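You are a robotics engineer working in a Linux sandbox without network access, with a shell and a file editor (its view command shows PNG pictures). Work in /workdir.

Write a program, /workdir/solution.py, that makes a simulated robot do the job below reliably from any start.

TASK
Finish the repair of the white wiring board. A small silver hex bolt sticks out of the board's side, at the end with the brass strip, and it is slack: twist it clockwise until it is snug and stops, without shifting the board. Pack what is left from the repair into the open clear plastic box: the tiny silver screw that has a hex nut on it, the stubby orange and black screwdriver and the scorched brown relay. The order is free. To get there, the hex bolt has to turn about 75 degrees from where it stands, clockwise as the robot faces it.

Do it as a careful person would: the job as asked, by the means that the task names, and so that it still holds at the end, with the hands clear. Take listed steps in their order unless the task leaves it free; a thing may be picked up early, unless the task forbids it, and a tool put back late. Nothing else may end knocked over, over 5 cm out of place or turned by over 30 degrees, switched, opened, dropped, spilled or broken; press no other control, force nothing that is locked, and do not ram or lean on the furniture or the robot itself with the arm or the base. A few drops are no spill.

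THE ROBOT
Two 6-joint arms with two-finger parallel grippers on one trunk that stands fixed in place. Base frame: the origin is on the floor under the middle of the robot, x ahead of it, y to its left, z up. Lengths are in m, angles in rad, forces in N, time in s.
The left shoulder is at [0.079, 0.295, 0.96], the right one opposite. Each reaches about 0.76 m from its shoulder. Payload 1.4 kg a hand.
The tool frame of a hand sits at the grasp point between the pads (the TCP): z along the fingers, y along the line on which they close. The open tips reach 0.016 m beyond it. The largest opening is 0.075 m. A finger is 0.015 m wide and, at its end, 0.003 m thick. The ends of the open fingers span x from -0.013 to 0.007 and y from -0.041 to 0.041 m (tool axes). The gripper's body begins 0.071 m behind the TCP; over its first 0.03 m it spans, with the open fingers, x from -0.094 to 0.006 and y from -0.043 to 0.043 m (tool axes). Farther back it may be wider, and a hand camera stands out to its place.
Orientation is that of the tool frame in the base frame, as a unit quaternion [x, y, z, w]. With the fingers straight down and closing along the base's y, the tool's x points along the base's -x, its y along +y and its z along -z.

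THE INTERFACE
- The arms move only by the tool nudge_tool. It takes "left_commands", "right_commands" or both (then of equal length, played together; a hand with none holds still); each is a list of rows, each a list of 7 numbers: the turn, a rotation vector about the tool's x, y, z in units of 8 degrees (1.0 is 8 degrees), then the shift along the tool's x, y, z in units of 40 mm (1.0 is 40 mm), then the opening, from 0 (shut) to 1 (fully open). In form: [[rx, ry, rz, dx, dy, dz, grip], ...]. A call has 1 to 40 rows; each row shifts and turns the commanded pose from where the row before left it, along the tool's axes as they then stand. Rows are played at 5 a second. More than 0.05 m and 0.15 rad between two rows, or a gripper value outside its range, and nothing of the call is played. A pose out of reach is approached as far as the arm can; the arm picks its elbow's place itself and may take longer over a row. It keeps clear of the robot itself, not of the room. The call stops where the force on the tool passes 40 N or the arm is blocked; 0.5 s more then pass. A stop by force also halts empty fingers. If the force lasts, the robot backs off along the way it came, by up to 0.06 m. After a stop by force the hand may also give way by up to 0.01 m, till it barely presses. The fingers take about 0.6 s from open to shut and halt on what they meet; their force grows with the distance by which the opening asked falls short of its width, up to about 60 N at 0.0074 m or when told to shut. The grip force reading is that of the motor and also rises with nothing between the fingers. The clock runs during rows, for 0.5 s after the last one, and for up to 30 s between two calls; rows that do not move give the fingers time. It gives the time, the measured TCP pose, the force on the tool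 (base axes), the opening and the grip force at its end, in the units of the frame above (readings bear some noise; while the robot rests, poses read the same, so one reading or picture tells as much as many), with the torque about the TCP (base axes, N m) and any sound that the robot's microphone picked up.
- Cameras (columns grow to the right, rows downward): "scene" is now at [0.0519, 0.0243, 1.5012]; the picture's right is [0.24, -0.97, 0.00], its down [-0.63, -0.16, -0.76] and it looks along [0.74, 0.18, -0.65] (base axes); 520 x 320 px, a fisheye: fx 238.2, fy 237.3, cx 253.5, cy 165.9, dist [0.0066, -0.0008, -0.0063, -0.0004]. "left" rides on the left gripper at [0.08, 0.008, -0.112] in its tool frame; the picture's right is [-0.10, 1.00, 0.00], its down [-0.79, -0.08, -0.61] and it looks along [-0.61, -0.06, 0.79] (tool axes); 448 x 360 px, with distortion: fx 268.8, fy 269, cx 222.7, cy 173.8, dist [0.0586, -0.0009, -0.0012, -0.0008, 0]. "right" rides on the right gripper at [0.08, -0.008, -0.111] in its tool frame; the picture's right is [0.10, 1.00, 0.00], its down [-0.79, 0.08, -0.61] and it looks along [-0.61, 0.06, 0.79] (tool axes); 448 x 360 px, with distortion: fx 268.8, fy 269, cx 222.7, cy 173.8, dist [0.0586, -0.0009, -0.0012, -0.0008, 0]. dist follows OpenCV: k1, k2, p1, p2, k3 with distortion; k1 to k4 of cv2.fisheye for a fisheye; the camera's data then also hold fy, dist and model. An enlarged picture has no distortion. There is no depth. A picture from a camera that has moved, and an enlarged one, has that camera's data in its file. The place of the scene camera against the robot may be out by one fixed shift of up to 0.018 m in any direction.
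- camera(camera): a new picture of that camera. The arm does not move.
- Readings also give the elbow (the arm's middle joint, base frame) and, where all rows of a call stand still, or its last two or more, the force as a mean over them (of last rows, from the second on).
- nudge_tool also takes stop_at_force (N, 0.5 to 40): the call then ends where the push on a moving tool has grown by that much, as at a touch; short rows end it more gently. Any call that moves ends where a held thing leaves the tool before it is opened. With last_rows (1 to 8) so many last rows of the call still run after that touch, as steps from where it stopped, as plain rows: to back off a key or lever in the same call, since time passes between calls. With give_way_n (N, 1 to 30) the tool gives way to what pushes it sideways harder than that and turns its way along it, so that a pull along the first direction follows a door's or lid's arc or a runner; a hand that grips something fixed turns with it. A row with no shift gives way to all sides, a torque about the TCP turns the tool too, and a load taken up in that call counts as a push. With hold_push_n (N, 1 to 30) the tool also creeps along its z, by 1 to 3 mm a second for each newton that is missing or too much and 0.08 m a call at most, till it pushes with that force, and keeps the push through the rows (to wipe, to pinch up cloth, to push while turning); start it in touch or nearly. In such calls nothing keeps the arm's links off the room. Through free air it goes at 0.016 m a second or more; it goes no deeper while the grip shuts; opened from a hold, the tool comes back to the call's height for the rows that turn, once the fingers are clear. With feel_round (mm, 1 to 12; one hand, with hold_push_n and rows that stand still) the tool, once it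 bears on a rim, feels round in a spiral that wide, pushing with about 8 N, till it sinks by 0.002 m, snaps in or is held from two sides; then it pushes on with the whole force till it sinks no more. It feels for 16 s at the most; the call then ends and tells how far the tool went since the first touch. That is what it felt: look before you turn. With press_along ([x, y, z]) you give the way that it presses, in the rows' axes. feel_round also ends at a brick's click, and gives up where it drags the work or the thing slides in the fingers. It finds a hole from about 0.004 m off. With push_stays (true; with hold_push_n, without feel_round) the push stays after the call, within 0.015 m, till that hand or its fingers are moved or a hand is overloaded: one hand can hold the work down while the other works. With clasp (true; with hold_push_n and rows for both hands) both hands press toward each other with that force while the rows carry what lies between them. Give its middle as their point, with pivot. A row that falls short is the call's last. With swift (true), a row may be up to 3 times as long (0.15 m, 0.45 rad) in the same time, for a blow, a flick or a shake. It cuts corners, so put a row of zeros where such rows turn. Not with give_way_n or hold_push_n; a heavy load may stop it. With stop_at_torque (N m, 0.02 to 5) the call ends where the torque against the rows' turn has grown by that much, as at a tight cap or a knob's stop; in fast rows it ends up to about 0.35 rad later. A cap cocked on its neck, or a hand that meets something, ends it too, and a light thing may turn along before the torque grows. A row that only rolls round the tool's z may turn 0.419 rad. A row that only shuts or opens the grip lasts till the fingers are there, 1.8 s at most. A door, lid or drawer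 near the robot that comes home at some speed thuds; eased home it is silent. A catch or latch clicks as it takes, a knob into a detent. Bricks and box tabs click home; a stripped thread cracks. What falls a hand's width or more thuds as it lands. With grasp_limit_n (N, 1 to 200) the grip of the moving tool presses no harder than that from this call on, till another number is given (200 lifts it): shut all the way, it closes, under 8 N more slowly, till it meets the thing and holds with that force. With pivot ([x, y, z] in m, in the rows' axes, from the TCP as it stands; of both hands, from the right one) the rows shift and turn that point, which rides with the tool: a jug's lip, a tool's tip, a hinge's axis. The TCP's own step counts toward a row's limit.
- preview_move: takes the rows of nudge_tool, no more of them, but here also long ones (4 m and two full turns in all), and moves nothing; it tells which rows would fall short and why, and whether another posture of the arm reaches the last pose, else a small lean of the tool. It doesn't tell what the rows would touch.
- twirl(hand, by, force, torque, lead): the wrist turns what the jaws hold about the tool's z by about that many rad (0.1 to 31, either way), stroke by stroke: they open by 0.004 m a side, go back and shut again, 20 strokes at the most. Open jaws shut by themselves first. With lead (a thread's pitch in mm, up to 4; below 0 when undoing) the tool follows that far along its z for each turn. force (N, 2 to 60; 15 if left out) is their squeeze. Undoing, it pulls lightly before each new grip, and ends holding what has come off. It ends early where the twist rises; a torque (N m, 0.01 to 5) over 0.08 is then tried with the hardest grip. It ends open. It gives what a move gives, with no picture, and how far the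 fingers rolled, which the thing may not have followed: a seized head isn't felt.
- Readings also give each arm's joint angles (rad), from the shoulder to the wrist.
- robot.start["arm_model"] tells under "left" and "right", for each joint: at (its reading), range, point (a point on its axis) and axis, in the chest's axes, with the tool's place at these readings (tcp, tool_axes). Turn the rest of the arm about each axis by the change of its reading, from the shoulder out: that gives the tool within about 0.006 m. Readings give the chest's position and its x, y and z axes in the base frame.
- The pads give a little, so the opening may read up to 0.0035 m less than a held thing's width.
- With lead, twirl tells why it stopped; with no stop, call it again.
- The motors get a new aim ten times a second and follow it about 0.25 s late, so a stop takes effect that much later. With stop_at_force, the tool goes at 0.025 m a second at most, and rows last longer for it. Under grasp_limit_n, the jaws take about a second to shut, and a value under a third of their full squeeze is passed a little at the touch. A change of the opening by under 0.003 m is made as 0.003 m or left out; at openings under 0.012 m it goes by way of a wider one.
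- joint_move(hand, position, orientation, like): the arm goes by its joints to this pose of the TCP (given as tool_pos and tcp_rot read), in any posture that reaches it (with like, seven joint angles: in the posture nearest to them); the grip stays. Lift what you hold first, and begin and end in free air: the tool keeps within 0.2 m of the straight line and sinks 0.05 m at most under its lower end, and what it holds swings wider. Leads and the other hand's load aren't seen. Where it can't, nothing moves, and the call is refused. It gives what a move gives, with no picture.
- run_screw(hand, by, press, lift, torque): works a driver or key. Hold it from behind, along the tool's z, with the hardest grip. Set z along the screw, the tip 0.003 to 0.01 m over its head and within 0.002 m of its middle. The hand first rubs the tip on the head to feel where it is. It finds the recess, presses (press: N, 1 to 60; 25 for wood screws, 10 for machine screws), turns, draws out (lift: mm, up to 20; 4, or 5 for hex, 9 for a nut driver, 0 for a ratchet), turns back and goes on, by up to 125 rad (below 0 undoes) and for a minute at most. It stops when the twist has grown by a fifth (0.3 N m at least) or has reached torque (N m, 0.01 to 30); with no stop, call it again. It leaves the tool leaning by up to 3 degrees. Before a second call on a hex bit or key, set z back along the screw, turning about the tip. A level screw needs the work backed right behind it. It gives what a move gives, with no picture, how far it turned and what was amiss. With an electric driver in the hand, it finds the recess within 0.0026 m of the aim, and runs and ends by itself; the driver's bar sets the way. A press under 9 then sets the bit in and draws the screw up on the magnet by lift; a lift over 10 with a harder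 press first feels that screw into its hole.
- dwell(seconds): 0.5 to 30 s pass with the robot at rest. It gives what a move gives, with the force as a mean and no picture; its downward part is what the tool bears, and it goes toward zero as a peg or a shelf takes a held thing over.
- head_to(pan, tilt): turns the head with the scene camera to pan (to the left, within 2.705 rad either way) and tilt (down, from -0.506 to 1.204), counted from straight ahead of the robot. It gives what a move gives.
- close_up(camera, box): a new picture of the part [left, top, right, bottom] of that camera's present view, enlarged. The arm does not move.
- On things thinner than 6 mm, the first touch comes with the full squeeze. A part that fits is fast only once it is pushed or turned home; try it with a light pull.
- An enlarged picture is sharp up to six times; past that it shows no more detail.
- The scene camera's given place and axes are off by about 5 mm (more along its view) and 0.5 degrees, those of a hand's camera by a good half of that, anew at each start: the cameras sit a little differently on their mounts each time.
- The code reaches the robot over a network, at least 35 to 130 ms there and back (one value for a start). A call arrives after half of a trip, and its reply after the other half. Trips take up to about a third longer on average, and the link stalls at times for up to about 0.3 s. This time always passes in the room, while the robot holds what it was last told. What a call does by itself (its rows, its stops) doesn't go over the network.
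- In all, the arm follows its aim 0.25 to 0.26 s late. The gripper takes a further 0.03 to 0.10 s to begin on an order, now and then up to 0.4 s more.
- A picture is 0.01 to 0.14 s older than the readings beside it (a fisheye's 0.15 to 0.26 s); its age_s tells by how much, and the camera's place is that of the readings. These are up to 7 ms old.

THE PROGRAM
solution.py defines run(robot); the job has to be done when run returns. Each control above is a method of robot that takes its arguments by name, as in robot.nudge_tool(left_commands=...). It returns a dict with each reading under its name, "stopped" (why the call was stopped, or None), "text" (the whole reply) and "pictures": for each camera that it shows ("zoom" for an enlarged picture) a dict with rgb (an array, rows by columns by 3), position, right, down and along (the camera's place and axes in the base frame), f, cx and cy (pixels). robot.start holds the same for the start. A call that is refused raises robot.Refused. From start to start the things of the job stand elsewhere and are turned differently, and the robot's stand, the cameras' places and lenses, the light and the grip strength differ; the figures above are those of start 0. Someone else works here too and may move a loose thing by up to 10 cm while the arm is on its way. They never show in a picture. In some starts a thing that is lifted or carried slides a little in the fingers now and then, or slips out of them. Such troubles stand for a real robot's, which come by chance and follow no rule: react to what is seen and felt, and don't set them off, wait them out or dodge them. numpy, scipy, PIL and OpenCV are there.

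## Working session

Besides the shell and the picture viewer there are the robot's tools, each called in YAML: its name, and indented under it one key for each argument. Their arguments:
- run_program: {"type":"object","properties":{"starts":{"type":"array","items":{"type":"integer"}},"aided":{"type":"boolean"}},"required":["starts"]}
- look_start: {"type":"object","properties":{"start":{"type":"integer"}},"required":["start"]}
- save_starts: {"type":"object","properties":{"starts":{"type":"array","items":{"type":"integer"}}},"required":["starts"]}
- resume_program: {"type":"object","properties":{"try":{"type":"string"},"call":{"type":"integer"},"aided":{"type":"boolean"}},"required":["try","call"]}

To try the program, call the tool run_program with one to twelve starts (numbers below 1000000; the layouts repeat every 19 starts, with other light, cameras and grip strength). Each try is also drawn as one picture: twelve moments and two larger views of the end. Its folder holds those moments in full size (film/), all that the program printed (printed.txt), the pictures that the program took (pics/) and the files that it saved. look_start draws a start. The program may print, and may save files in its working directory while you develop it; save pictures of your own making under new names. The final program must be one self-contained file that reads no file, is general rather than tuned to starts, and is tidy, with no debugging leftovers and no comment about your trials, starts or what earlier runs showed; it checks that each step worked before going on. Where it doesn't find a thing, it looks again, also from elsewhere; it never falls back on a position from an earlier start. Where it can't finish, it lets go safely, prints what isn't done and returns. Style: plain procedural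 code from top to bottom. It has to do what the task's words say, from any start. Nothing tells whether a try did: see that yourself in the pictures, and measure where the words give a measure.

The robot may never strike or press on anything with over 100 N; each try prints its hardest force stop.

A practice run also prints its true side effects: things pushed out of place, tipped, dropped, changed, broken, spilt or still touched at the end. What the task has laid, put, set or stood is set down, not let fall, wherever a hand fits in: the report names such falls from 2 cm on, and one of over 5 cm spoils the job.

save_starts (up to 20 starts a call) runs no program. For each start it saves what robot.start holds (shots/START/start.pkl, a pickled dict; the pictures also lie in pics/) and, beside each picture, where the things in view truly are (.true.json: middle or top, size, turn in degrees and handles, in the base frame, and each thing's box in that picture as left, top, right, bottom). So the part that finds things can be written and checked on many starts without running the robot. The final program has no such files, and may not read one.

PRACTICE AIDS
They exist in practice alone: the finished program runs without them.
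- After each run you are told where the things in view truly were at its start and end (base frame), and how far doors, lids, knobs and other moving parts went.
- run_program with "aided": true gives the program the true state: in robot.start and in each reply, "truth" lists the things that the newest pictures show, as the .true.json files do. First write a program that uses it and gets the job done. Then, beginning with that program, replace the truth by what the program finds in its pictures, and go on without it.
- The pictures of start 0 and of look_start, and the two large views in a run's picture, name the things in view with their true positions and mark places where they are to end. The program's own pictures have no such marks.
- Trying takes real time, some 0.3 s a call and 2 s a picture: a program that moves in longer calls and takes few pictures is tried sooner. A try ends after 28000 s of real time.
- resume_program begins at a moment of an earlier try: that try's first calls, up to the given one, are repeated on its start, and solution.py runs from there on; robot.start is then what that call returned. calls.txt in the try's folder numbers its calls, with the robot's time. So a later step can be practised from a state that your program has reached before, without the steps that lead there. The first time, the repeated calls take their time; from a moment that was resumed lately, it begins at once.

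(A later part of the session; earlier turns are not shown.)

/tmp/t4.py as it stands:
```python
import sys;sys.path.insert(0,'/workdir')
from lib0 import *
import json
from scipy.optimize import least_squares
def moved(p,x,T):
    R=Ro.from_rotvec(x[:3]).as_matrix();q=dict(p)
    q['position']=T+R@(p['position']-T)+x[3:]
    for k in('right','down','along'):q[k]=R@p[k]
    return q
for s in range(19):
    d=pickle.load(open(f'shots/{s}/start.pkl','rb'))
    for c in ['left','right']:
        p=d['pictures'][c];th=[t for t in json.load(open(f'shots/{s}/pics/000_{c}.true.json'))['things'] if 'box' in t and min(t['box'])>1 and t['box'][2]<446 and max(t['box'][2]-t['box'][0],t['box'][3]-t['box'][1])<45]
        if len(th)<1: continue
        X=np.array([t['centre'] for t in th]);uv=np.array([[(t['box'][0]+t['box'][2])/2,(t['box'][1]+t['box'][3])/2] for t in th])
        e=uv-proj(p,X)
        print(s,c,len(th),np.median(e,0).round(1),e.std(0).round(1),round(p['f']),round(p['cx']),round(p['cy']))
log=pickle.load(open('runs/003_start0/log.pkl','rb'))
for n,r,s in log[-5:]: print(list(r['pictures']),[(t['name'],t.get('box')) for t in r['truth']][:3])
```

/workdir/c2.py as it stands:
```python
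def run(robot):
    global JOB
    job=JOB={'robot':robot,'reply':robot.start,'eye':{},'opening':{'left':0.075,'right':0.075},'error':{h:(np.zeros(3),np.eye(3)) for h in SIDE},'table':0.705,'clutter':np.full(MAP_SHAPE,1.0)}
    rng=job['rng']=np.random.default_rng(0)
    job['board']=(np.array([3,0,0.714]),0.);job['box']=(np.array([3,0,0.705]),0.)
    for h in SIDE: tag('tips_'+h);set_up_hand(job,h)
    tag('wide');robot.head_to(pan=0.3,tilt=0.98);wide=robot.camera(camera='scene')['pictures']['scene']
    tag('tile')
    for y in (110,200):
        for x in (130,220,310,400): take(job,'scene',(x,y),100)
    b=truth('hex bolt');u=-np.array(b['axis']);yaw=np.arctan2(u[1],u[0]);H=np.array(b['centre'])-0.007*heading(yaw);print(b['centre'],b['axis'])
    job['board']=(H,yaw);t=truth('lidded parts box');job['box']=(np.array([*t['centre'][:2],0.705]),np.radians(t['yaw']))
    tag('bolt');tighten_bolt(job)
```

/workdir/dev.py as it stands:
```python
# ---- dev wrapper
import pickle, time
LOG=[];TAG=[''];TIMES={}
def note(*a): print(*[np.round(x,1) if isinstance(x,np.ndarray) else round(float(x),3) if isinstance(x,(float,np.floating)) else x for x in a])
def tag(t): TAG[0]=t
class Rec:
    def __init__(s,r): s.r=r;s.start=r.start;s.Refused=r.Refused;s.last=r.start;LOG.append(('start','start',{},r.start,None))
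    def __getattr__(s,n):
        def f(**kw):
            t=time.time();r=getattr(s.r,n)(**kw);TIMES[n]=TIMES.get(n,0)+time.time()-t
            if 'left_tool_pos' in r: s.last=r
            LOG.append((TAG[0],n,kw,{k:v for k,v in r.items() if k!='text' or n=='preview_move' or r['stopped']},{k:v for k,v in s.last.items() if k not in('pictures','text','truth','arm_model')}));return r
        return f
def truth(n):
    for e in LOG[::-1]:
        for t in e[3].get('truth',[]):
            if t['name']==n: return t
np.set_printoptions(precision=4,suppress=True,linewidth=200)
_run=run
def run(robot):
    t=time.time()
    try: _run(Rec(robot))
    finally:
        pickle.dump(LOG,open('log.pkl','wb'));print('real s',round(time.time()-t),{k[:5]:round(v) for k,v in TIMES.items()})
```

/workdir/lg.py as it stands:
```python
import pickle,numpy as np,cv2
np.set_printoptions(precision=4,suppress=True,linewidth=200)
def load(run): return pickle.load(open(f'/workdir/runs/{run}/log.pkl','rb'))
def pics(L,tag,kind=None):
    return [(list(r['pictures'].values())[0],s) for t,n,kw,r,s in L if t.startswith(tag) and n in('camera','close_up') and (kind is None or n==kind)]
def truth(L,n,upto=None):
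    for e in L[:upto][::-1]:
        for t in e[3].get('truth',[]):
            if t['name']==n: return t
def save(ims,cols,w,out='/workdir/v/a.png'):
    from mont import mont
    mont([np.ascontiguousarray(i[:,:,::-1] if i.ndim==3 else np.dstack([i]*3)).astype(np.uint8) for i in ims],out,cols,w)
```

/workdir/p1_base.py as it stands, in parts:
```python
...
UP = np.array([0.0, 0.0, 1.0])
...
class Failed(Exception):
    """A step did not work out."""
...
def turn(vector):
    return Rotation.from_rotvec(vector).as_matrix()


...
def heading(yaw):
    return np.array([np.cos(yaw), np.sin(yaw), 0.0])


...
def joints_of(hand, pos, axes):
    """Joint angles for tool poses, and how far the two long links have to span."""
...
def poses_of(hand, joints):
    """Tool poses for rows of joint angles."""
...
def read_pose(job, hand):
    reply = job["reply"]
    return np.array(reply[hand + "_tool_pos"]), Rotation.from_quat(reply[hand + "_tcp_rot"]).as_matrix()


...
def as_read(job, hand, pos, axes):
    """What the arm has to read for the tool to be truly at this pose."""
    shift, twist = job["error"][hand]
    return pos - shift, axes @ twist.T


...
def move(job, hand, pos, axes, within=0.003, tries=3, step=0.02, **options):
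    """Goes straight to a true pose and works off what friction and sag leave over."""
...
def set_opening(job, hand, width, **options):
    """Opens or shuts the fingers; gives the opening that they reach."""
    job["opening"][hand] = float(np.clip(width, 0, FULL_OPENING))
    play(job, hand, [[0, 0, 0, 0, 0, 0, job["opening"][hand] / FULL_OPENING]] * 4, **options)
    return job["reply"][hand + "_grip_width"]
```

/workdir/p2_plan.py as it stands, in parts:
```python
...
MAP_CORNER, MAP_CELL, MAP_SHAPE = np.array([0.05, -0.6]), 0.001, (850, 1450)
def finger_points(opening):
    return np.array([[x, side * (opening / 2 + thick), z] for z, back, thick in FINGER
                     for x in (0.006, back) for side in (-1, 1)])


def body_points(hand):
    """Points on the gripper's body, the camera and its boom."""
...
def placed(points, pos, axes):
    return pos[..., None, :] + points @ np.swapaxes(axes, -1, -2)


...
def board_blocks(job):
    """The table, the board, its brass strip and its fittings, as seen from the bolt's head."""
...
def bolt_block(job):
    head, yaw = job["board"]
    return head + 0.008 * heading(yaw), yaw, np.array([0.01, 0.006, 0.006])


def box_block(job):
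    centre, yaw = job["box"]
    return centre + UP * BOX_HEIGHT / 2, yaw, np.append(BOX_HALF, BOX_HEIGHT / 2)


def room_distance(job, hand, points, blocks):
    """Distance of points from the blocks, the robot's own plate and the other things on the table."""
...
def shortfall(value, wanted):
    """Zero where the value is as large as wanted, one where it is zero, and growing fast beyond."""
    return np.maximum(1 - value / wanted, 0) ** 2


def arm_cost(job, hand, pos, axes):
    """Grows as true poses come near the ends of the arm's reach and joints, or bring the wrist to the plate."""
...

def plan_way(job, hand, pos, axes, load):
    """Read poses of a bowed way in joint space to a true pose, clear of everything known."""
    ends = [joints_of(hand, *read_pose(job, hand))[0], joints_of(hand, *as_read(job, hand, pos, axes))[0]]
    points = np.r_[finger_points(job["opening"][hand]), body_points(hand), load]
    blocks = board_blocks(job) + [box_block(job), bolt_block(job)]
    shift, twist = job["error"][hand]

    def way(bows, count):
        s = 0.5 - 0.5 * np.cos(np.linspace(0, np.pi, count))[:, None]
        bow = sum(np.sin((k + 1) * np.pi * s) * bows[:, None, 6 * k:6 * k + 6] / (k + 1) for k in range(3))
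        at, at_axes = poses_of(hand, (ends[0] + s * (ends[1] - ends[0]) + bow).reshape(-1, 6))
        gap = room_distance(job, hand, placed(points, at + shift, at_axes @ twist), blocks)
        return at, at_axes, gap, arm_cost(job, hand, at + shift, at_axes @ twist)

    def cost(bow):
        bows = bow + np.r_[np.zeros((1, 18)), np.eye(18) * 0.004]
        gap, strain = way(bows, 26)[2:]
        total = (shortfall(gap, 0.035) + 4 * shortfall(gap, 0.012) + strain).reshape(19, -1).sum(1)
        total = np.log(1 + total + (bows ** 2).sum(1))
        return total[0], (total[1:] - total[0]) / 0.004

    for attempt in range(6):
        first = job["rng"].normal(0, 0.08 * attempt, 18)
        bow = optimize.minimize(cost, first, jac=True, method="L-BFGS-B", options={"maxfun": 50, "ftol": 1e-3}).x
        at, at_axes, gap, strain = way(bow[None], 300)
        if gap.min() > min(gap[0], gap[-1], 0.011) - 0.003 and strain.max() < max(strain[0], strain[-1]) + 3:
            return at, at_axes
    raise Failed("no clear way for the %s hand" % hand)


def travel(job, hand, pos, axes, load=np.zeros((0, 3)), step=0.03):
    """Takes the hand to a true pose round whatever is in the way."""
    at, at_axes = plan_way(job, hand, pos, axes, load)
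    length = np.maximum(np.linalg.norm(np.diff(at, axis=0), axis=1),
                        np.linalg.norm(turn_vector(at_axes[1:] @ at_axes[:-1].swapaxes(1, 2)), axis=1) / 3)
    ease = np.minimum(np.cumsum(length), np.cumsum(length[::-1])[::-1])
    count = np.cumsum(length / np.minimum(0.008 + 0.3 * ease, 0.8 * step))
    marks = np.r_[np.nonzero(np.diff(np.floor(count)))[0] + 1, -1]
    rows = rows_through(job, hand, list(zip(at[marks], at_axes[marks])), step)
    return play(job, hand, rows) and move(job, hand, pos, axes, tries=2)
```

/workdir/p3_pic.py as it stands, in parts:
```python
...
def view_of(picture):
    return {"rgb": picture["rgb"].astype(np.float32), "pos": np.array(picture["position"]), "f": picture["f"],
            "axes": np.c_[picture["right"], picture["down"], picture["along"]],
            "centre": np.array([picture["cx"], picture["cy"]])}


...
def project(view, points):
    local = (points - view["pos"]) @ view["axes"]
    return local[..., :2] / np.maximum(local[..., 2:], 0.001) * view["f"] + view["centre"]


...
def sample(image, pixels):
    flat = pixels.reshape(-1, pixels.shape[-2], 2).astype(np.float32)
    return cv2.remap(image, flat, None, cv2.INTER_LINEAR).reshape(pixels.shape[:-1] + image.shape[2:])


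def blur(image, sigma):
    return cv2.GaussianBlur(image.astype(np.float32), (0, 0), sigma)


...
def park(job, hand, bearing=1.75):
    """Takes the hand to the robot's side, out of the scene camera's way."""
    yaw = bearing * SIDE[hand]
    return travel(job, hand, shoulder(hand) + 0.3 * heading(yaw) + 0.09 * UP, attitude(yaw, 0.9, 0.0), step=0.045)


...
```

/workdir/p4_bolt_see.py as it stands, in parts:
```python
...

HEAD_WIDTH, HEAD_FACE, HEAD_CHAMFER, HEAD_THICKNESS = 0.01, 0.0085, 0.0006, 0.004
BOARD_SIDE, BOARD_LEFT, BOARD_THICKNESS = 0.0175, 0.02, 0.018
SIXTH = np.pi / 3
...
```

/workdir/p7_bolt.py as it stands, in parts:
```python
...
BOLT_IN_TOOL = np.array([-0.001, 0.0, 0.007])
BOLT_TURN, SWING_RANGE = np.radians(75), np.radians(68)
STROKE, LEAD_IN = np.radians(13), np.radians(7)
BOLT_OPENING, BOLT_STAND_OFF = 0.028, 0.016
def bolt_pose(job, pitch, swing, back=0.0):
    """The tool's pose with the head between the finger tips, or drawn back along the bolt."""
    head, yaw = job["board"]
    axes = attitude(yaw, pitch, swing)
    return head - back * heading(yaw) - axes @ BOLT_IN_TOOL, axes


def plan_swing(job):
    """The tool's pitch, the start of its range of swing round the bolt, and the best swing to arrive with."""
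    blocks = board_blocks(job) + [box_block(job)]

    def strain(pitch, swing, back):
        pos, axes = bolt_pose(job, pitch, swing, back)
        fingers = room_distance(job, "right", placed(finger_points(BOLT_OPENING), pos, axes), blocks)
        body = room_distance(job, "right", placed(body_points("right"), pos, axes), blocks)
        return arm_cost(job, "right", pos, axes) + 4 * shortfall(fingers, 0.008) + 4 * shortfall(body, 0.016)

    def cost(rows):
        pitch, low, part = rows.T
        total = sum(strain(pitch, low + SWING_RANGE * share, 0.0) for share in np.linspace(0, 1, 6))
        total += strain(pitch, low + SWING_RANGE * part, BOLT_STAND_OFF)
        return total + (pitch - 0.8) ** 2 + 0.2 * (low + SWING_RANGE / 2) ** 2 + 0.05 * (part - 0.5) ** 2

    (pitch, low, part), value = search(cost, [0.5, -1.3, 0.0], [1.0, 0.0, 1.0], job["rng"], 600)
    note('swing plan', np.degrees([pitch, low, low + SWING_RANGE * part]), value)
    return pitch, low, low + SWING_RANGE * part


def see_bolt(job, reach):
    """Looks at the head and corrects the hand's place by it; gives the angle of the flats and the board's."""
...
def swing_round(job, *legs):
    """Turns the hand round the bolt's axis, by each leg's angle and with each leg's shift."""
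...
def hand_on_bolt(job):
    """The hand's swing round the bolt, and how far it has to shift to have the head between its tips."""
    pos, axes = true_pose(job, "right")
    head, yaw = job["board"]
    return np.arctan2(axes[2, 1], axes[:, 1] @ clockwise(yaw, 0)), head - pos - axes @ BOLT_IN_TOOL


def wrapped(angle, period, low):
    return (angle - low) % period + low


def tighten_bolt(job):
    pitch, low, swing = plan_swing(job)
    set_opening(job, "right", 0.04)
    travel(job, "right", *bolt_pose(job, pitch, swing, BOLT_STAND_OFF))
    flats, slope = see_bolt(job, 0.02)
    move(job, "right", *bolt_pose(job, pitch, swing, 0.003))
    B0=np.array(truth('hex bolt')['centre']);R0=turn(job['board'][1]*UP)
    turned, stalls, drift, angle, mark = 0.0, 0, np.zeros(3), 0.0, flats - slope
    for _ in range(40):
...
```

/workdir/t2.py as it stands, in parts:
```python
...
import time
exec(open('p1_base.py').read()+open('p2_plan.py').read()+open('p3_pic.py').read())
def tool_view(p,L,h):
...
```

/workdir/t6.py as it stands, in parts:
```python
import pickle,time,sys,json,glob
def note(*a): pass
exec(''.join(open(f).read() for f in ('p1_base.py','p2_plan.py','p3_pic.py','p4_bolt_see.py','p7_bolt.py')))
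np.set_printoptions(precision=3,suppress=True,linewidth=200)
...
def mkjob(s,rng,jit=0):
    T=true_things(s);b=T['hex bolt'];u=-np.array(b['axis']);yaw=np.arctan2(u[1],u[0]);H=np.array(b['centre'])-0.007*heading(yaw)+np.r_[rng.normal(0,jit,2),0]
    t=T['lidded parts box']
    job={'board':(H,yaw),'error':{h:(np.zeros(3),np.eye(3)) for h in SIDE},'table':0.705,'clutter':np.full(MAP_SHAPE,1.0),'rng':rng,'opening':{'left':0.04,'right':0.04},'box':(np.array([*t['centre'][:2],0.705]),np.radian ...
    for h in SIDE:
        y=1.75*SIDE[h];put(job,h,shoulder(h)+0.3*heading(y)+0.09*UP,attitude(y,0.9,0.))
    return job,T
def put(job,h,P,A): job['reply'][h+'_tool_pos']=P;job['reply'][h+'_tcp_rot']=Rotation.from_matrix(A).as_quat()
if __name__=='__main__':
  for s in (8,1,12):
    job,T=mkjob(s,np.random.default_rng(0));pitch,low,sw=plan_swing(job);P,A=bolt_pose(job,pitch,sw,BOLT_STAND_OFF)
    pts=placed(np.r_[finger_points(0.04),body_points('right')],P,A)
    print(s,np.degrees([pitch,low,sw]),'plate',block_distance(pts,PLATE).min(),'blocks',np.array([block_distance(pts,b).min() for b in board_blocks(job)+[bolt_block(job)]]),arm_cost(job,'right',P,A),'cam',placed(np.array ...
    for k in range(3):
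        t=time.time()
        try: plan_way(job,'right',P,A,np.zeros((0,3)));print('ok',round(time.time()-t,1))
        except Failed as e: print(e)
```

```bash
cd /workdir; sed -i 's/= 0.01, 0.0085, 0.0006, 0.004/= 0.01, 0.0087, 0.0006, 0.004/' p4_bolt_see.py; python - <<'E'
s=open('p2_plan.py').read()
a=s.index('def plan_way');b=s.index('def travel')
s=s[:a]+'''def plan_way(job, hand, pos, axes, load):
    """Read poses of a bowed way in joint space to a true pose, clear of everything known."""
    first, last = joints_of(hand, *read_pose(job, hand))[0], joints_of(hand, *as_read(job, hand, pos, axes))[0]
    points = np.r_[finger_points(job["opening"][hand]), body_points(hand), load]
    blocks = board_blocks(job) + [box_block(job), bolt_block(job)]
    shift, twist = job["error"][hand]
    waves = np.arange(1, 8)

    def way(bows, count):
        phase = np.linspace(0, np.pi, count)[:, None]
        shapes = np.sin(phase) * np.sin(waves * phase) / waves ** 1.5
        return first + (0.5 - 0.5 * np.cos(phase)) * (last - first) + shapes @ bows.reshape(-1, 6), shapes

    def judge(joints):
        at, at_axes = poses_of(hand, joints)
        gap = room_distance(job, hand, placed(points, at + shift, at_axes @ twist), blocks)
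        return gap, arm_cost(job, hand, at + shift, at_axes @ twist)

    def cost(bows):
        joints, shapes = way(bows, 44)
        gap, strain = judge((joints + 0.003 * np.eye(7, 6, -1)[:, None]).reshape(-1, 6))
        parts = (shortfall(gap, 0.035) + 4 * shortfall(gap, 0.013) + strain).reshape(7, -1)
        total = 1 + parts[0].sum() + bows @ bows
        return np.log(total), ((shapes.T @ (parts[1:] - parts[0]).T).ravel() / 0.003 + 2 * bows) / total

    for attempt in range(25):
        bows = job["rng"].normal(0, min(0.15 * attempt, 0.6), 6 * len(waves))
        bows = optimize.minimize(cost, bows, jac=True, method="L-BFGS-B", options={"maxfun": 120, "ftol": 3e-4}).x
        joints = way(bows, 400)[0]
        gap, strain = judge(joints)
        if gap.min() > min(gap[0], gap[-1], 0.012) - 0.003 and strain.max() < max(strain[0], strain[-1]) + 2:
            note('way', attempt, gap.min() * 1000, strain.max(), np.abs(np.diff(joints, axis=0)).sum(0))
            return poses_of(hand, joints)
    raise Failed("no clear way for the %s hand" % hand)


'''+s[b:]
open('p2_plan.py','w').write(s)
s=open('t6.py').read()
s=s.replace("def note(*a): pass","def note(*a):\n    if a[0]=='way': print(a[1],np.round(a[2]),np.round(a[3],1),a[4].round(1),end=' ')").replace("in (8,1,12)","in (8,1,12,0,14,16)")
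s=s.replace("    print(s,np.degrees","    print(s,np.degrees([pitch,low,sw]))\n    0 and print(s,np.degrees")
open('t6.py','w').write(s)
E
python t6.py
```

```text
8 [ 36.7014 -67.7003  -9.334 ]
8 12.0 0.0 [2.8 1.4 0.6 1.5 1.5 0.9] ok 3.7
18 17.0 0.0 [2.6 2.6 0.6 1.  0.8 0.7] ok 7.9
21 12.0 0.0 [2.6 1.4 0.5 1.  0.7 1.6] ok 8.3
1 [ 36.3372 -68.0138 -32.0733]
1 10.0 0.0 [2.7 1.2 0.5 0.8 1.3 1. ] ok 0.6
11 10.0 0.0 [2.7 1.2 0.4 0.9 1.1 1. ] ok 3.5
2 10.0 0.0 [2.7 1.2 0.6 0.8 1.3 0.9] ok 1.2
12 [ 36.1443 -67.5259 -30.7117]
0 9.0 0.0 [2.7 1.5 0.6 0.9 1.  0.6] ok 0.1
0 9.0 0.0 [2.7 1.5 0.6 0.9 1.  0.6] ok 0.1
0 9.0 0.0 [2.7 1.5 0.6 0.9 1.  0.6] ok 0.1
0 [ 38.8011 -67.4648 -25.3195]
1 12.0 0.0 [2.6 1.3 0.8 0.7 0.8 0.7] ok 0.3
3 12.0 0.0 [2.6 1.2 0.4 0.7 0.8 0.7] ok 1.0
1 12.0 0.0 [2.6 1.2 0.4 0.7 0.8 0.7] ok 0.3
14 [ 44.776  -24.4453   8.4558]
0 17.0 0.0 [2.8 1.4 0.5 1.  0.2 0.2] ok 0.1
0 17.0 0.0 [2.8 1.4 0.5 1.  0.2 0.2] ok 0.1
0 17.0 0.0 [2.8 1.4 0.5 1.  0.2 0.2] ok 0.1
16 [ 48.5334 -43.2135  -9.0685]
0 17.0 0.0 [1.8 1.5 0.5 0.9 0.4 0.6] ok 0.2
0 17.0 0.0 [1.8 1.5 0.5 0.9 0.4 0.6] ok 0.2
0 17.0 0.0 [1.8 1.5 0.5 0.9 0.4 0.6] ok 0.3
```

```bash
cd /workdir; python - <<'E'
s=open('t6.py').read()
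a=s.index("if __name__")
s=s[:a]+'''if __name__=='__main__':
  for s in (8,1,12,0,2,14,9,3,11,16):
   for seed in range(3 if s in (8,1) else 1):
    job,T=mkjob(s,np.random.default_rng(seed),0.004*seed);pitch,low,sw=plan_swing(job);P,A=bolt_pose(job,pitch,sw,BOLT_STAND_OFF)
    print(s,np.degrees([pitch,low,sw]).round(),end=' ');park=read_pose(job,'right')
    V=P+[max(0.38-P[0],0),0,0.1];P2,A2=bolt_pose(job,pitch,low+SWING_RANGE*0.95,0.008)
    for g in ((V,A),(P,A),None,(V,A)):
        if g is None: put(job,'right',P2,A2);continue
        try: plan_way(job,'right',*g,np.zeros((0,3)))
        except Failed as e: print('FAIL',end=' ')
        put(job,'right',*g);print('|',end=' ')
    print()
'''
s=s.replace("a[4].round(1)","a[4].sum().round(1)")
open('t6.py','w').write(s)
E
python t6.py
```

```text
8 [ 37. -68.  -9.] 0 20.0 0.0 4.8 | 7 10.0 0.0 2.9 | 4 10.0 0.2 4.7 | 
8 [ 37. -68. -15.] 0 21.0 0.0 4.9 | 3 9.0 0.0 4.5 | 19 12.0 0.1 6.0 | 
8 [ 36. -67. -23.] 0 25.0 0.0 4.9 | 2 13.0 0.0 5.8 | 0 9.0 0.3 4.2 | 
1 [ 36. -68. -32.] 0 33.0 0.0 5.1 | 0 10.0 0.0 3.6 | 15 9.0 0.6 2.9 | 
1 [ 36. -68. -31.] 0 32.0 0.0 5.1 | 1 11.0 0.0 3.5 | 1 13.0 0.4 4.3 | 
1 [ 36. -68. -37.] 0 34.0 0.0 5.2 | 0 10.0 0.0 3.3 | FAIL | 
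12 [ 36. -68. -31.] 0 26.0 0.0 4.9 | 1 11.0 0.0 4.9 | 17 15.0 1.1 4.9 | 
0 [ 39. -67. -25.] 0 27.0 0.0 5.1 | 0 11.0 0.0 2.5 | 5 10.0 0.0 3.2 | 
2 [ 35. -68. -51.] 0 34.0 0.0 5.3 | 0 10.0 0.0 2.6 | FAIL | 
14 [ 45. -24.   8.] 0 26.0 0.0 5.3 | 0 17.0 0.0 1.5 | 0 15.0 0.0 2.8 | 
9 [ 45. -29.   6.] 0 23.0 0.0 4.5 | 0 17.0 0.0 1.7 | 0 15.0 0.0 2.8 | 
3 [ 46. -34.  -0.] 0 63.0 0.0 5.0 | 0 17.0 0.0 0.6 | 0 15.0 0.0 2.4 | 
11 [ 48. -46. -12.] 0 69.0 0.0 5.2 | 0 17.0 0.0 1.3 | 0 15.0 0.0 2.7 | 
16 [ 49. -43.  -9.] 0 68.0 0.0 5.2 | 0 17.0 0.0 1.3 | 0 15.0 0.0 3.1 | 
```

```bash
cd /workdir; python - <<'E'
s=open('p7_bolt.py').read()
s=s.replace("    def strain(pitch, swing, back):","    def strain(pitch, swing, back, room):").replace("4 * shortfall(body, 0.016)","4 * shortfall(body, room)")
s=s.replace("share, 0.0) for","share, 0.0, 0.016) for").replace("part, BOLT_STAND_OFF)\n","part, BOLT_STAND_OFF, 0.045)\n")
open('p7_bolt.py','w').write(s)
s=open('t6.py').read()
s=s.replace("for g in ((V,A),(P,A),None,(V,A)):","for g in ((P,A),park,(V,A),(P,A),(V,A)):")
open('t6.py','w').write(s)
E
python t6.py
```

```text
8 [ 36. -67. -62.] 8 9.0 0.2 10.5 | 9 10.0 0.2 9.3 | 0 34.0 0.0 6.8 | 0 12.0 0.2 2.5 | 0 12.0 0.2 2.5 | 
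8 [ 36. -67. -62.] 4 11.0 0.1 8.4 | 17 10.0 0.1 8.5 | 0 33.0 0.0 6.8 | 0 12.0 0.1 2.9 | 0 12.0 0.1 2.9 | 
8 [ 36. -67. -62.] 3 11.0 0.1 8.3 | 14 10.0 0.1 8.3 | 0 34.0 0.0 6.7 | 0 15.0 0.1 2.6 | 0 15.0 0.1 2.6 | 
1 [ 36. -68. -61.] 8 15.0 0.1 10.0 | 4 10.0 0.0 7.8 | 0 34.0 0.0 6.7 | 0 16.0 0.0 2.7 | 0 15.0 0.0 2.8 | 
1 [ 37. -68. -60.] 3 10.0 0.0 7.6 | 19 10.0 0.0 7.6 | 0 34.0 0.0 6.7 | 0 16.0 0.0 2.9 | 0 16.0 0.0 2.9 | 
1 [ 37. -68. -61.] 10 10.0 0.0 7.6 | 3 10.0 0.0 7.7 | 0 34.0 0.0 6.6 | 0 16.0 0.0 2.8 | 0 16.0 0.0 2.8 | 
12 [ 35. -67. -61.] 18 9.0 0.0 7.4 | 8 11.0 0.1 7.9 | 0 30.0 0.0 6.0 | 0 11.0 0.0 2.9 | 0 11.0 0.0 2.9 | 
0 [ 48. -74. -65.] 1 12.0 0.0 7.6 | 2 11.0 0.0 8.0 | 0 34.0 0.0 6.1 | 0 13.0 0.0 2.4 | 0 13.0 0.0 2.4 | 
2 [ 35. -68. -61.] 0 11.0 0.0 6.7 | 0 11.0 0.0 6.7 | 0 34.0 0.0 5.7 | 0 11.0 0.0 2.0 | 0 11.0 0.0 2.0 | 
14 [ 45. -25.  10.] 0 17.0 0.0 6.1 | 0 17.0 0.0 6.1 | 0 25.0 0.0 5.4 | 0 17.0 0.0 1.7 | 0 17.0 0.0 1.7 | 
9 [ 45. -29.   6.] 0 17.0 0.0 6.1 | 0 17.0 0.0 6.1 | 0 23.0 0.0 4.5 | 0 17.0 0.0 1.7 | 0 17.0 0.0 1.7 | 
3 [ 46. -34.  -0.] 0 18.0 0.0 5.9 | 0 18.0 0.0 5.9 | 0 63.0 0.0 5.0 | 0 17.0 0.0 0.6 | 0 17.0 0.0 0.6 | 
11 [ 48. -46. -12.] 0 17.0 0.0 5.7 | 0 17.0 0.0 5.7 | 0 69.0 0.0 5.2 | 0 17.0 0.0 1.3 | 0 17.0 0.0 1.3 | 
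16 [ 49. -43.  -9.] 0 17.0 0.0 5.7 | 0 17.0 0.0 5.7 | 0 68.0 0.0 5.2 | 0 17.0 0.0 1.3 | 0 17.0 0.0 1.3 | 
```

```bash
cd /workdir; python - <<'E'
s=open('p7_bolt.py').read()
a=s.index('def tighten_bolt')
s=s[:a]+'''def ratchet(job, low):
    """Turns the bolt in short strokes, centring the hand before each so that it does not drag the board."""
    turned, stroke, stalls, drift, mark = 0.0, 0.0, 0, np.zeros(3), None
    for _ in range(30):
        flats, slope = see_bolt(job, 0.008)
        swing, offset = hand_on_bolt(job)
        gain = 0.0 if mark is None else wrapped(flats - slope - mark, SIXTH, -SIXTH / 4)
        turned, mark = turned + gain, flats - slope
        note_bolt(job, swing, flats, stroke, gain, turned, offset)
        if stroke and gain > 0.7 * stroke:
            drift = drift + 0.7 * offset / stroke
        if stroke and gain < 0.035:
            stalls += 1
            if turned > BOLT_TURN - 0.1 or stalls == 3:
                return turned
        parallel = wrapped(flats, SIXTH, low + LEAD_IN - 0.2)
        start = max(parallel, low + LEAD_IN)
        far = abs(start - swing) > 0.3
        if far:
            set_opening(job, "right", 0.04)
            drift = np.zeros(3)
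        swing_round(job, (min(start - swing, 0) - LEAD_IN, offset), (max(start - swing, 0) + LEAD_IN, np.zeros(3)))
        stroke = 0.0
        if not far and np.linalg.norm(offset) < 0.004:
            stroke = min(max(BOLT_TURN - turned - start + parallel, 0) + 0.11, STROKE)
            set_opening(job, "right", 0.0, grasp_limit_n=22 + 15 * stalls)
            swing_round(job, (stroke, drift * stroke))
            set_opening(job, "right", BOLT_OPENING)
    raise Failed("the bolt has turned by %.0f degrees and has not come to its stop" % np.degrees(turned))


def tighten_bolt(job):
    """Takes the right hand to the bolt, turns it till it stops, and draws back the same way."""
    pitch, low, swing = plan_swing(job)
    before, axes = bolt_pose(job, pitch, swing, BOLT_STAND_OFF)
    above = before + [max(0.38 - before[0], 0.0), 0.0, 0.1]
    set_opening(job, "right", 0.04)
    travel(job, "right", above, axes)
    try:
        travel(job, "right", before, axes, step=0.015)
        see_bolt(job, 0.02)
        move(job, "right", *bolt_pose(job, pitch, swing, 0.004), tries=1)
        turned = ratchet(job, low)
    finally:
        set_opening(job, "right", 0.045)
        swing_round(job, (swing - hand_on_bolt(job)[0], -0.008 * heading(job["board"][1])))
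        move(job, "right", before, axes, tries=2)
        travel(job, "right", above, axes, step=0.015)
        park(job, "right")
    if turned < BOLT_TURN - 0.25:
        raise Failed("the bolt stops after only %.0f degrees" % np.degrees(turned))
'''
s=s.replace("np.radians(75), np.radians(68)","np.radians(75), np.radians(72)").replace("STROKE, LEAD_IN = np.radians(13)","STROKE, LEAD_IN = np.radians(16)")
s=s.replace("[0.5, -1.3, 0.0]","[0.5, -1.35, 0.0]")
open('p7_bolt.py','w').write(s)
s=open('p1_base.py').read()
s=s.replace("FULL_OPENING]] * 4, **options)","FULL_OPENING]] * 2, **options)")
open('p1_base.py','w').write(s)
s=open('dev.py').read()
s=s.replace("def note(*a): print(","def note(*a): a[0]=='way' and a[1]<3 or print(")
s=s.replace("TIMES[n]=TIMES.get(n,0)+time.time()-t","TIMES[n]=TIMES.get(n,0)+time.time()-t;r['real']=time.time()-t")
s=s.replace("def tag(t)","""B0=[]
def note_bolt(job,swing,flats,stroke,gain,turned,offset):
    R=turn(job['board'][1]*UP);b=truth('hex bolt')
    if b: B0.append(np.array(b['centre']))
    print('sw %.0f fl %.0f st %.0f gain %.1f sum %.1f off'%tuple(np.degrees([swing,flats%SIXTH,stroke,gain,turned])),(offset@R*1000).round(1),*((b['now'],((B0[-1]-B0[0])@R*1000).round()) if b else ()))
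def tag(t)""")
open('dev.py','w').write(s)
E
cat p1_base.py p2_plan.py p3_pic.py p4_bolt_see.py p7_bolt.py c2.py dev.py > solution.py
cat > t7.py <<'E'
from t2 import *
def mosaic(views):
    grid=np.dstack([*np.meshgrid(*[MAP_CORNER[i]+MAP_CELL*np.arange(MAP_SHAPE[i]) for i in (0,1)],indexing='ij'),np.full(MAP_SHAPE,0.705)])
    out=np.zeros((*MAP_SHAPE,3),np.float32);seen=np.zeros(MAP_SHAPE,bool)
    for v in views:
        uv=project(v,grid);m=((uv>1)&(uv<517)).all(-1);t=sample(v['rgb'],uv)
        both=m&seen&(t.mean(2)<120)&(t.mean(2)>15)
        g=np.median(out[both].sum(1)/t[both].sum(1)) if both.sum()>500 else 1
        out[m&~seen]=t[m&~seen]*g;seen|=m
    return out
if __name__=='__main__':
  ims=[]
  for r in ('008_start3','009_start8'):
    L=load(r);o=mosaic([view_of(p) for p,s in pics(L,'tile')]);ims.append(np.clip((o[::-1,::-1]/255)**0.7*300,0,255))
  save(ims,1,1450)
E
python t7.py
```

```text
(no output)
```

View /workdir/v/a.png

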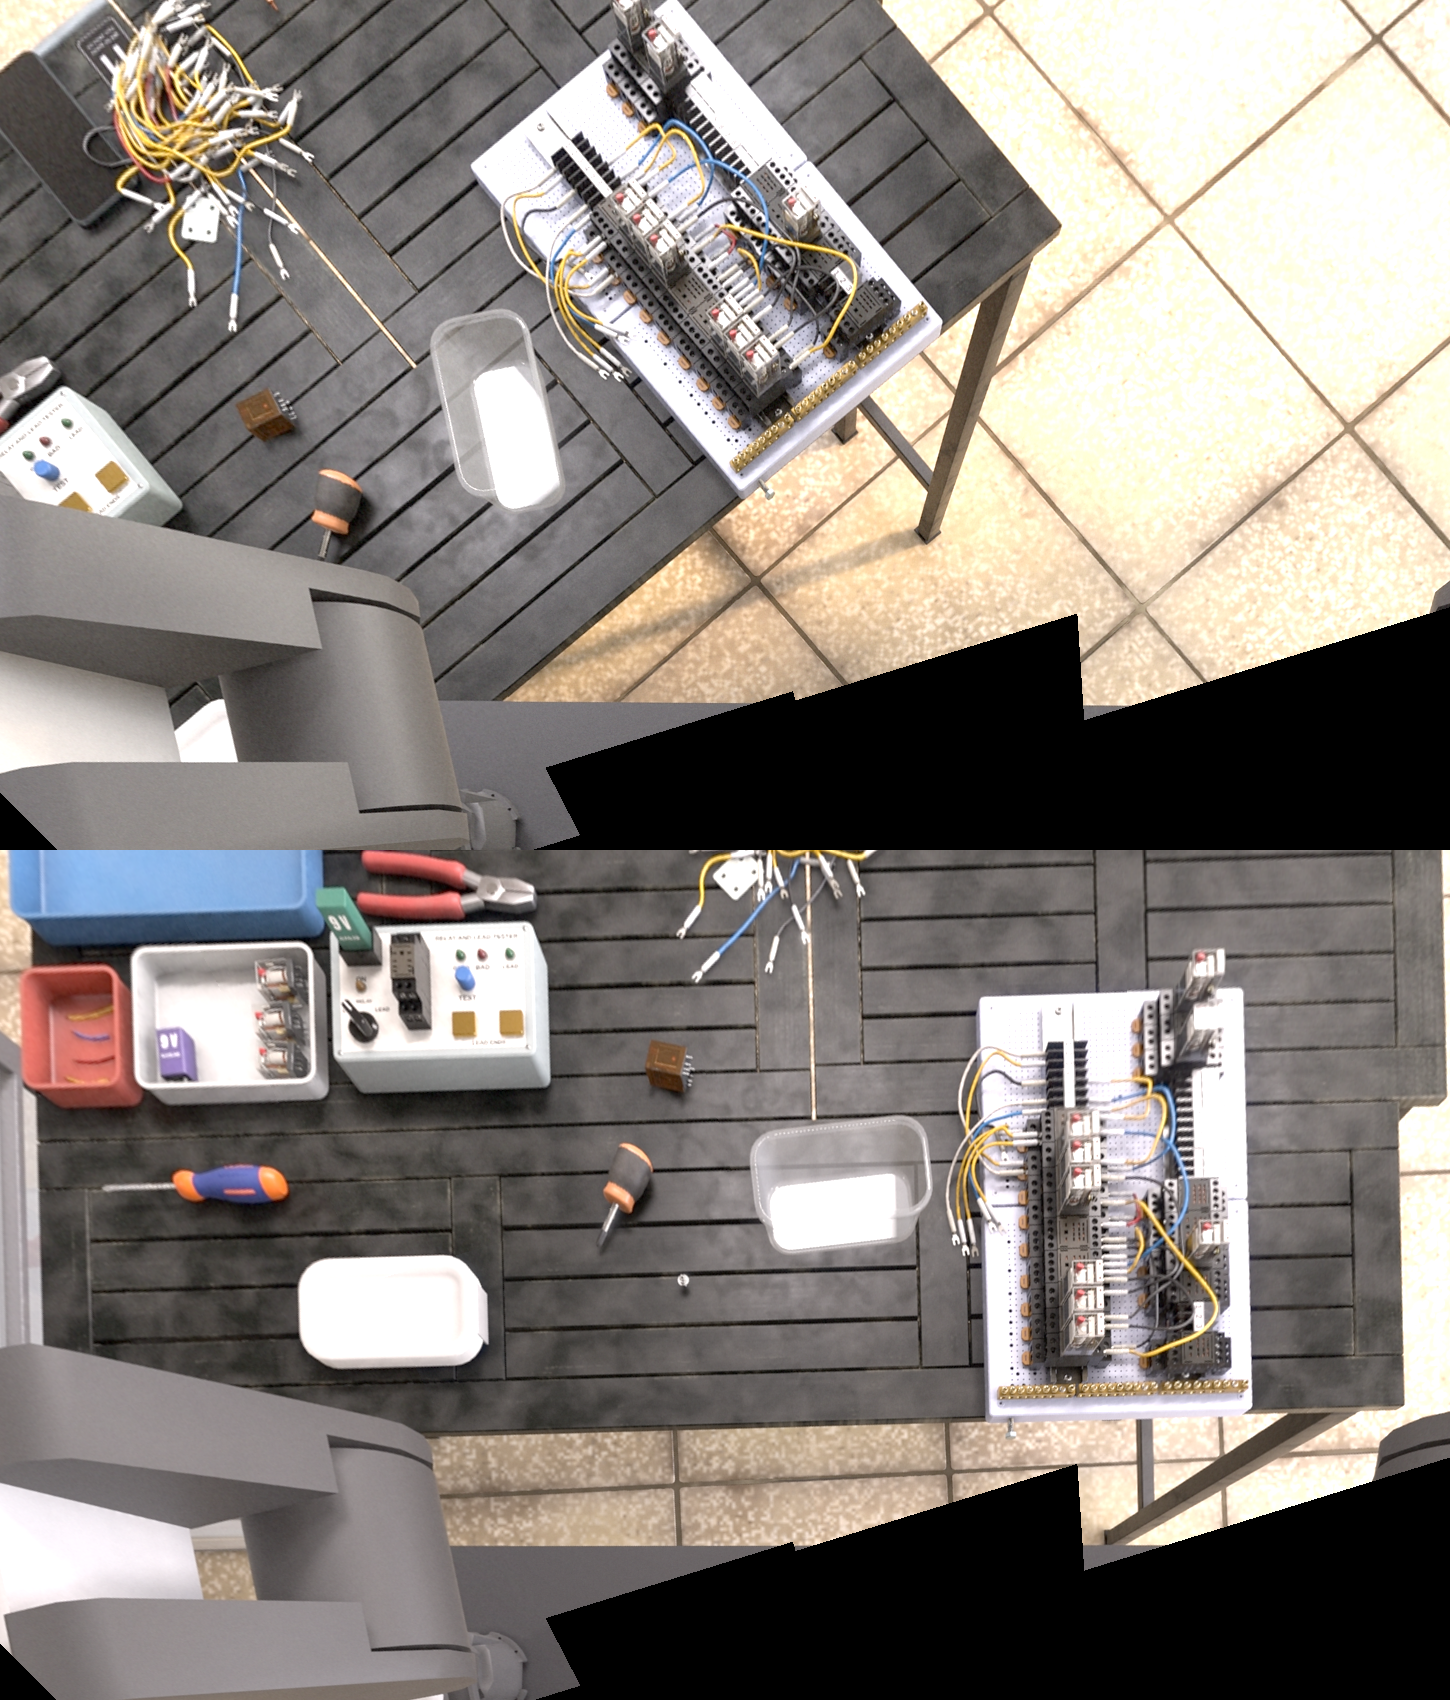

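run_program:
  starts: [8]
  aided: true

```text
start 8: the program ran to its end; ended at 138 s after 78 calls; force stops 0; side effects: none; picture: runs/010_start8/film.png
truly, at the start (base frame, m): hex bolt middle [0.307, -0.147, 0.714], turned to 75.0 degrees (shut 0.0, open 1800.0); spare screw with nut middle [0.453, 0.172, 0.712], turned -98.0 degrees; lidded parts box middle [0.521, 0.018, 0.735], turned 96.0 degrees; stubby screwdriver middle [0.528, 0.234, 0.721], turned 153.0 degrees; scorched relay middle [0.658, 0.183, 0.716], turned 70.0 degrees; plug-in relay middle [0.371, -0.199, 0.767], turned -179.0 degrees; plug-in relay middle [0.394, -0.198, 0.767], turned -179.0 degrees; plug-in relay middle [0.418, -0.197, 0.767], turned -179.0 degrees; ninth front relay base middle [0.371, -0.198, 0.739], slid to 0.0 (shut 0.0, open 0.0); eighth front relay base middle [0.394, -0.198, 0.739], slid to 0.0 (shut 0.0, open 0.0); yellow wire length middle [0.368, -0.24, 0.744], turned to -0.0 degrees (shut 0.0, open 110.0); seventh front relay base middle [0.418, -0.197, 0.739], slid to 0.0 (shut 0.0, open 0.0); yellow wire length middle [0.362, -0.268, 0.757], turned to 0.0 degrees (shut 0.0, open 110.0); black wire length middle [0.391, -0.24, 0.744], turned to -0.1 degrees (shut 0.0, open 110.0); black wire length middle [0.4, -0.239, 0.744], turned to -0.0 degrees (shut 0.0, open 110.0); black wire length middle [0.385, -0.267, 0.753], turned to -0.0 degrees (shut 0.0, open 110.0)
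truly, at the end (base frame, m): hex bolt middle [0.307, -0.147, 0.714], turned to -0.0 degrees (shut 0.0, open 1800.0); spare screw with nut middle [0.453, 0.172, 0.712], turned -98.0 degrees; lidded parts box middle [0.521, 0.018, 0.735], turned 96.0 degrees; stubby screwdriver middle [0.528, 0.234, 0.721], turned 153.0 degrees; scorched relay middle [0.658, 0.183, 0.716], turned 70.0 degrees
truly, parts that move: hex bolt turns from 0 (shut) to 1800 (open) degrees: 75 at the start, -0 to 75 on the way, -0 at the end; ninth front relay base slides from 0 (shut) to 0 (open) mm: 0 at the start, 0 to 0 on the way, 0 at the end; eighth front relay base slides from 0 (shut) to 0 (open) mm: 0 at the start, 0 to 0 on the way, 0 at the end; yellow wire length turns from 0 (shut) to 110 (open) degrees: -0 at the start, -1 to -0 on the way, -1 at the end; seventh front relay base slides from 0 (shut) to 0 (open) mm: 0 at the start, 0 to 0 on the way, 0 at the end; yellow wire length turns from 0 (shut) to 110 (open) degrees: 0 at the start, 0 to 0 on the way, 0 at the end; black wire length turns from 0 (shut) to 110 (open) degrees: -0.1 at the start, -0.2 to -0.1 on the way, -0.2 at the end; black wire length turns from 0 (shut) to 110 (open) degrees: -0 at the start, -0 to -0 on the way, -0 at the end
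mount left [-1.5  0.2 -2.2] 0.806
mount right [-7.4  1.   5.4] 0.756
[0.307, -0.147, 0.714] [-1.0, -0.03, 0.0]
swing plan [ 35.6 -67.5 -62.2] 2.445
sw -62 fl 45 st 0 gain 0.0 sum 0.0 off [ 8.4 -1.5  2.3] 75.0 [0. 0. 0.]
sw -16 fl 46 st 0 gain -0.1 sum -0.1 off [0.4 2.1 1.2] 75.0 [0. 0. 0.]
sw 2 fl 2 st 16 gain 15.4 sum 15.4 off [ 0.9 -0.3  0.2] 59.3 [0. 0. 0.]
sw -58 fl 2 st 0 gain 1.1 sum 16.5 off [-0.6  0.6  1. ] 59.3 [0. 0. 0.]
sw -42 fl 17 st 16 gain 15.2 sum 31.7 off [-0.4 -0.2 -0. ] 43.2 [0. 0. 0.]
sw -26 fl 34 st 16 gain 15.8 sum 47.5 off [-1.   0.5  0.6] 26.9 [0. 0. 0.]
sw -12 fl 48 st 16 gain 13.8 sum 61.4 off [ 1.1 -0.5 -1.3] 13.0 [0. 0. 0.]
sw 3 fl 1 st 16 gain 12.8 sum 74.2 off [ 2.  -0.6 -1.5] -0.0 [0. 0. 0.]
sw -59 fl 1 st 0 gain 1.2 sum 75.4 off [-0.1  1.7  2.8] -0.0 [0. 0. 0.]
sw -53 fl 0 st 6 gain -0.4 sum 75.0 off [0.  0.8 0. ] -0.0 [0. 0. 0.]
real s 696 {'nudge': 669, 'close': 19, 'head_': 3, 'camer': 1}
```

```bash
cd /workdir
cat > p5_see.py <<'E'
# ---------------------------------------------------------------- the table and the board

TABLE = 0.705
BOARD_SIZE = np.array([0.4, 0.25])


def level_view(eye, corner, shape, height=TABLE):
    """A camera that looks straight down from the eye and shows a level plane cell by cell, x down and y across."""
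    return {"pos": eye, "axes": np.array([[0.0, 1, 0], [1, 0, 0], [0, 0, -1]]), "f": (eye[2] - height) / MAP_CELL,
            "centre": (eye[:2] - corner)[::-1] / MAP_CELL, "rgb": np.zeros((*shape, 3), np.float32),
            "seen": np.zeros(shape, bool)}


def warp(image, view, onto):
    """An image of one view as another from the same place would show it."""
    def matrix(v):
        return np.array([[v["f"], 0, v["centre"][0]], [0, v["f"], v["centre"][1]], [0, 0, 1]]) @ v["axes"].T
    return cv2.warpPerspective(image.astype(np.float32), matrix(onto) @ np.linalg.inv(matrix(view)),
                               onto["seen"].shape[::-1])


def table_colour(rgb, seen):
    """The usual colour of the dark table top in a picture."""
    grey = rgb.mean(2)
    dull = seen & (np.ptp(rgb, axis=2) < 0.35 * grey + 4) & (grey > 10)
    return np.median(rgb[dull & (grey < 1.6 * np.percentile(grey[dull], 35))], axis=0)


def stitch(views):
    """One view from above out of several from the same place, with the table at a brightness of one."""
    top = level_view(views[0]["pos"], MAP_CORNER, MAP_SHAPE)
    for view in views:
        rgb, seen = warp(view["rgb"], view, top), warp(np.ones(view["rgb"].shape[:2]), view, top) > 0.999
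        both = seen & top["seen"] & (np.abs(rgb.mean(2) - 70) < 55)
        gain = np.median(top["rgb"][both].sum(1) / rgb[both].sum(1)) if both.sum() > 300 else 1.0
        top["rgb"][seen & ~top["seen"]] = gain * rgb[seen & ~top["seen"]]
        top["seen"] |= seen
    top["rgb"] /= table_colour(top["rgb"], top["seen"])
    return top


def hues(rgb):
    """How warm each pixel is, and where between red (0) and yellow (1)."""
    red, green, blue = np.moveaxis(blur(rgb, 0.8), -1, 0)
    return (red - blue) / (red + blue + 0.3), (green - blue) / np.maximum(red - blue, 0.05)
E
cat > t8.py <<'E'
from lg import *
import time
def note(*a): pass
exec(''.join(open(f).read() for f in ('p1_base.py','p2_plan.py','p3_pic.py','p4_bolt_see.py','p5_see.py')))
RUNS=['006_start1','006_start15']+[f'007_start{s}' for s in (2,4,9,10,11,16)]+['008_start3','009_start7','009_start8']
def top_of(L): return stitch([view_of(p) for p,s in pics(L,'tile')])
def show(top): return np.clip(top['rgb']**0.8*62,0,255)[::-1,::-1].copy()
if __name__=='__main__':
  ims=[]
  for r in RUNS:
    L=load(r);top=top_of(L);w,h=hues(top['rgb']);o=show(top)*0.6
    m=(w>0.28)&(h>0.12)&(h<0.56);o[m[::-1,::-1]]=(255,0,255);o[((w>0.28)&(h>=0.56))[::-1,::-1]]=(0,255,0);ims.append(o)
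  save(ims,3,640)
E
python t8.py
```

```text
(no output)
```

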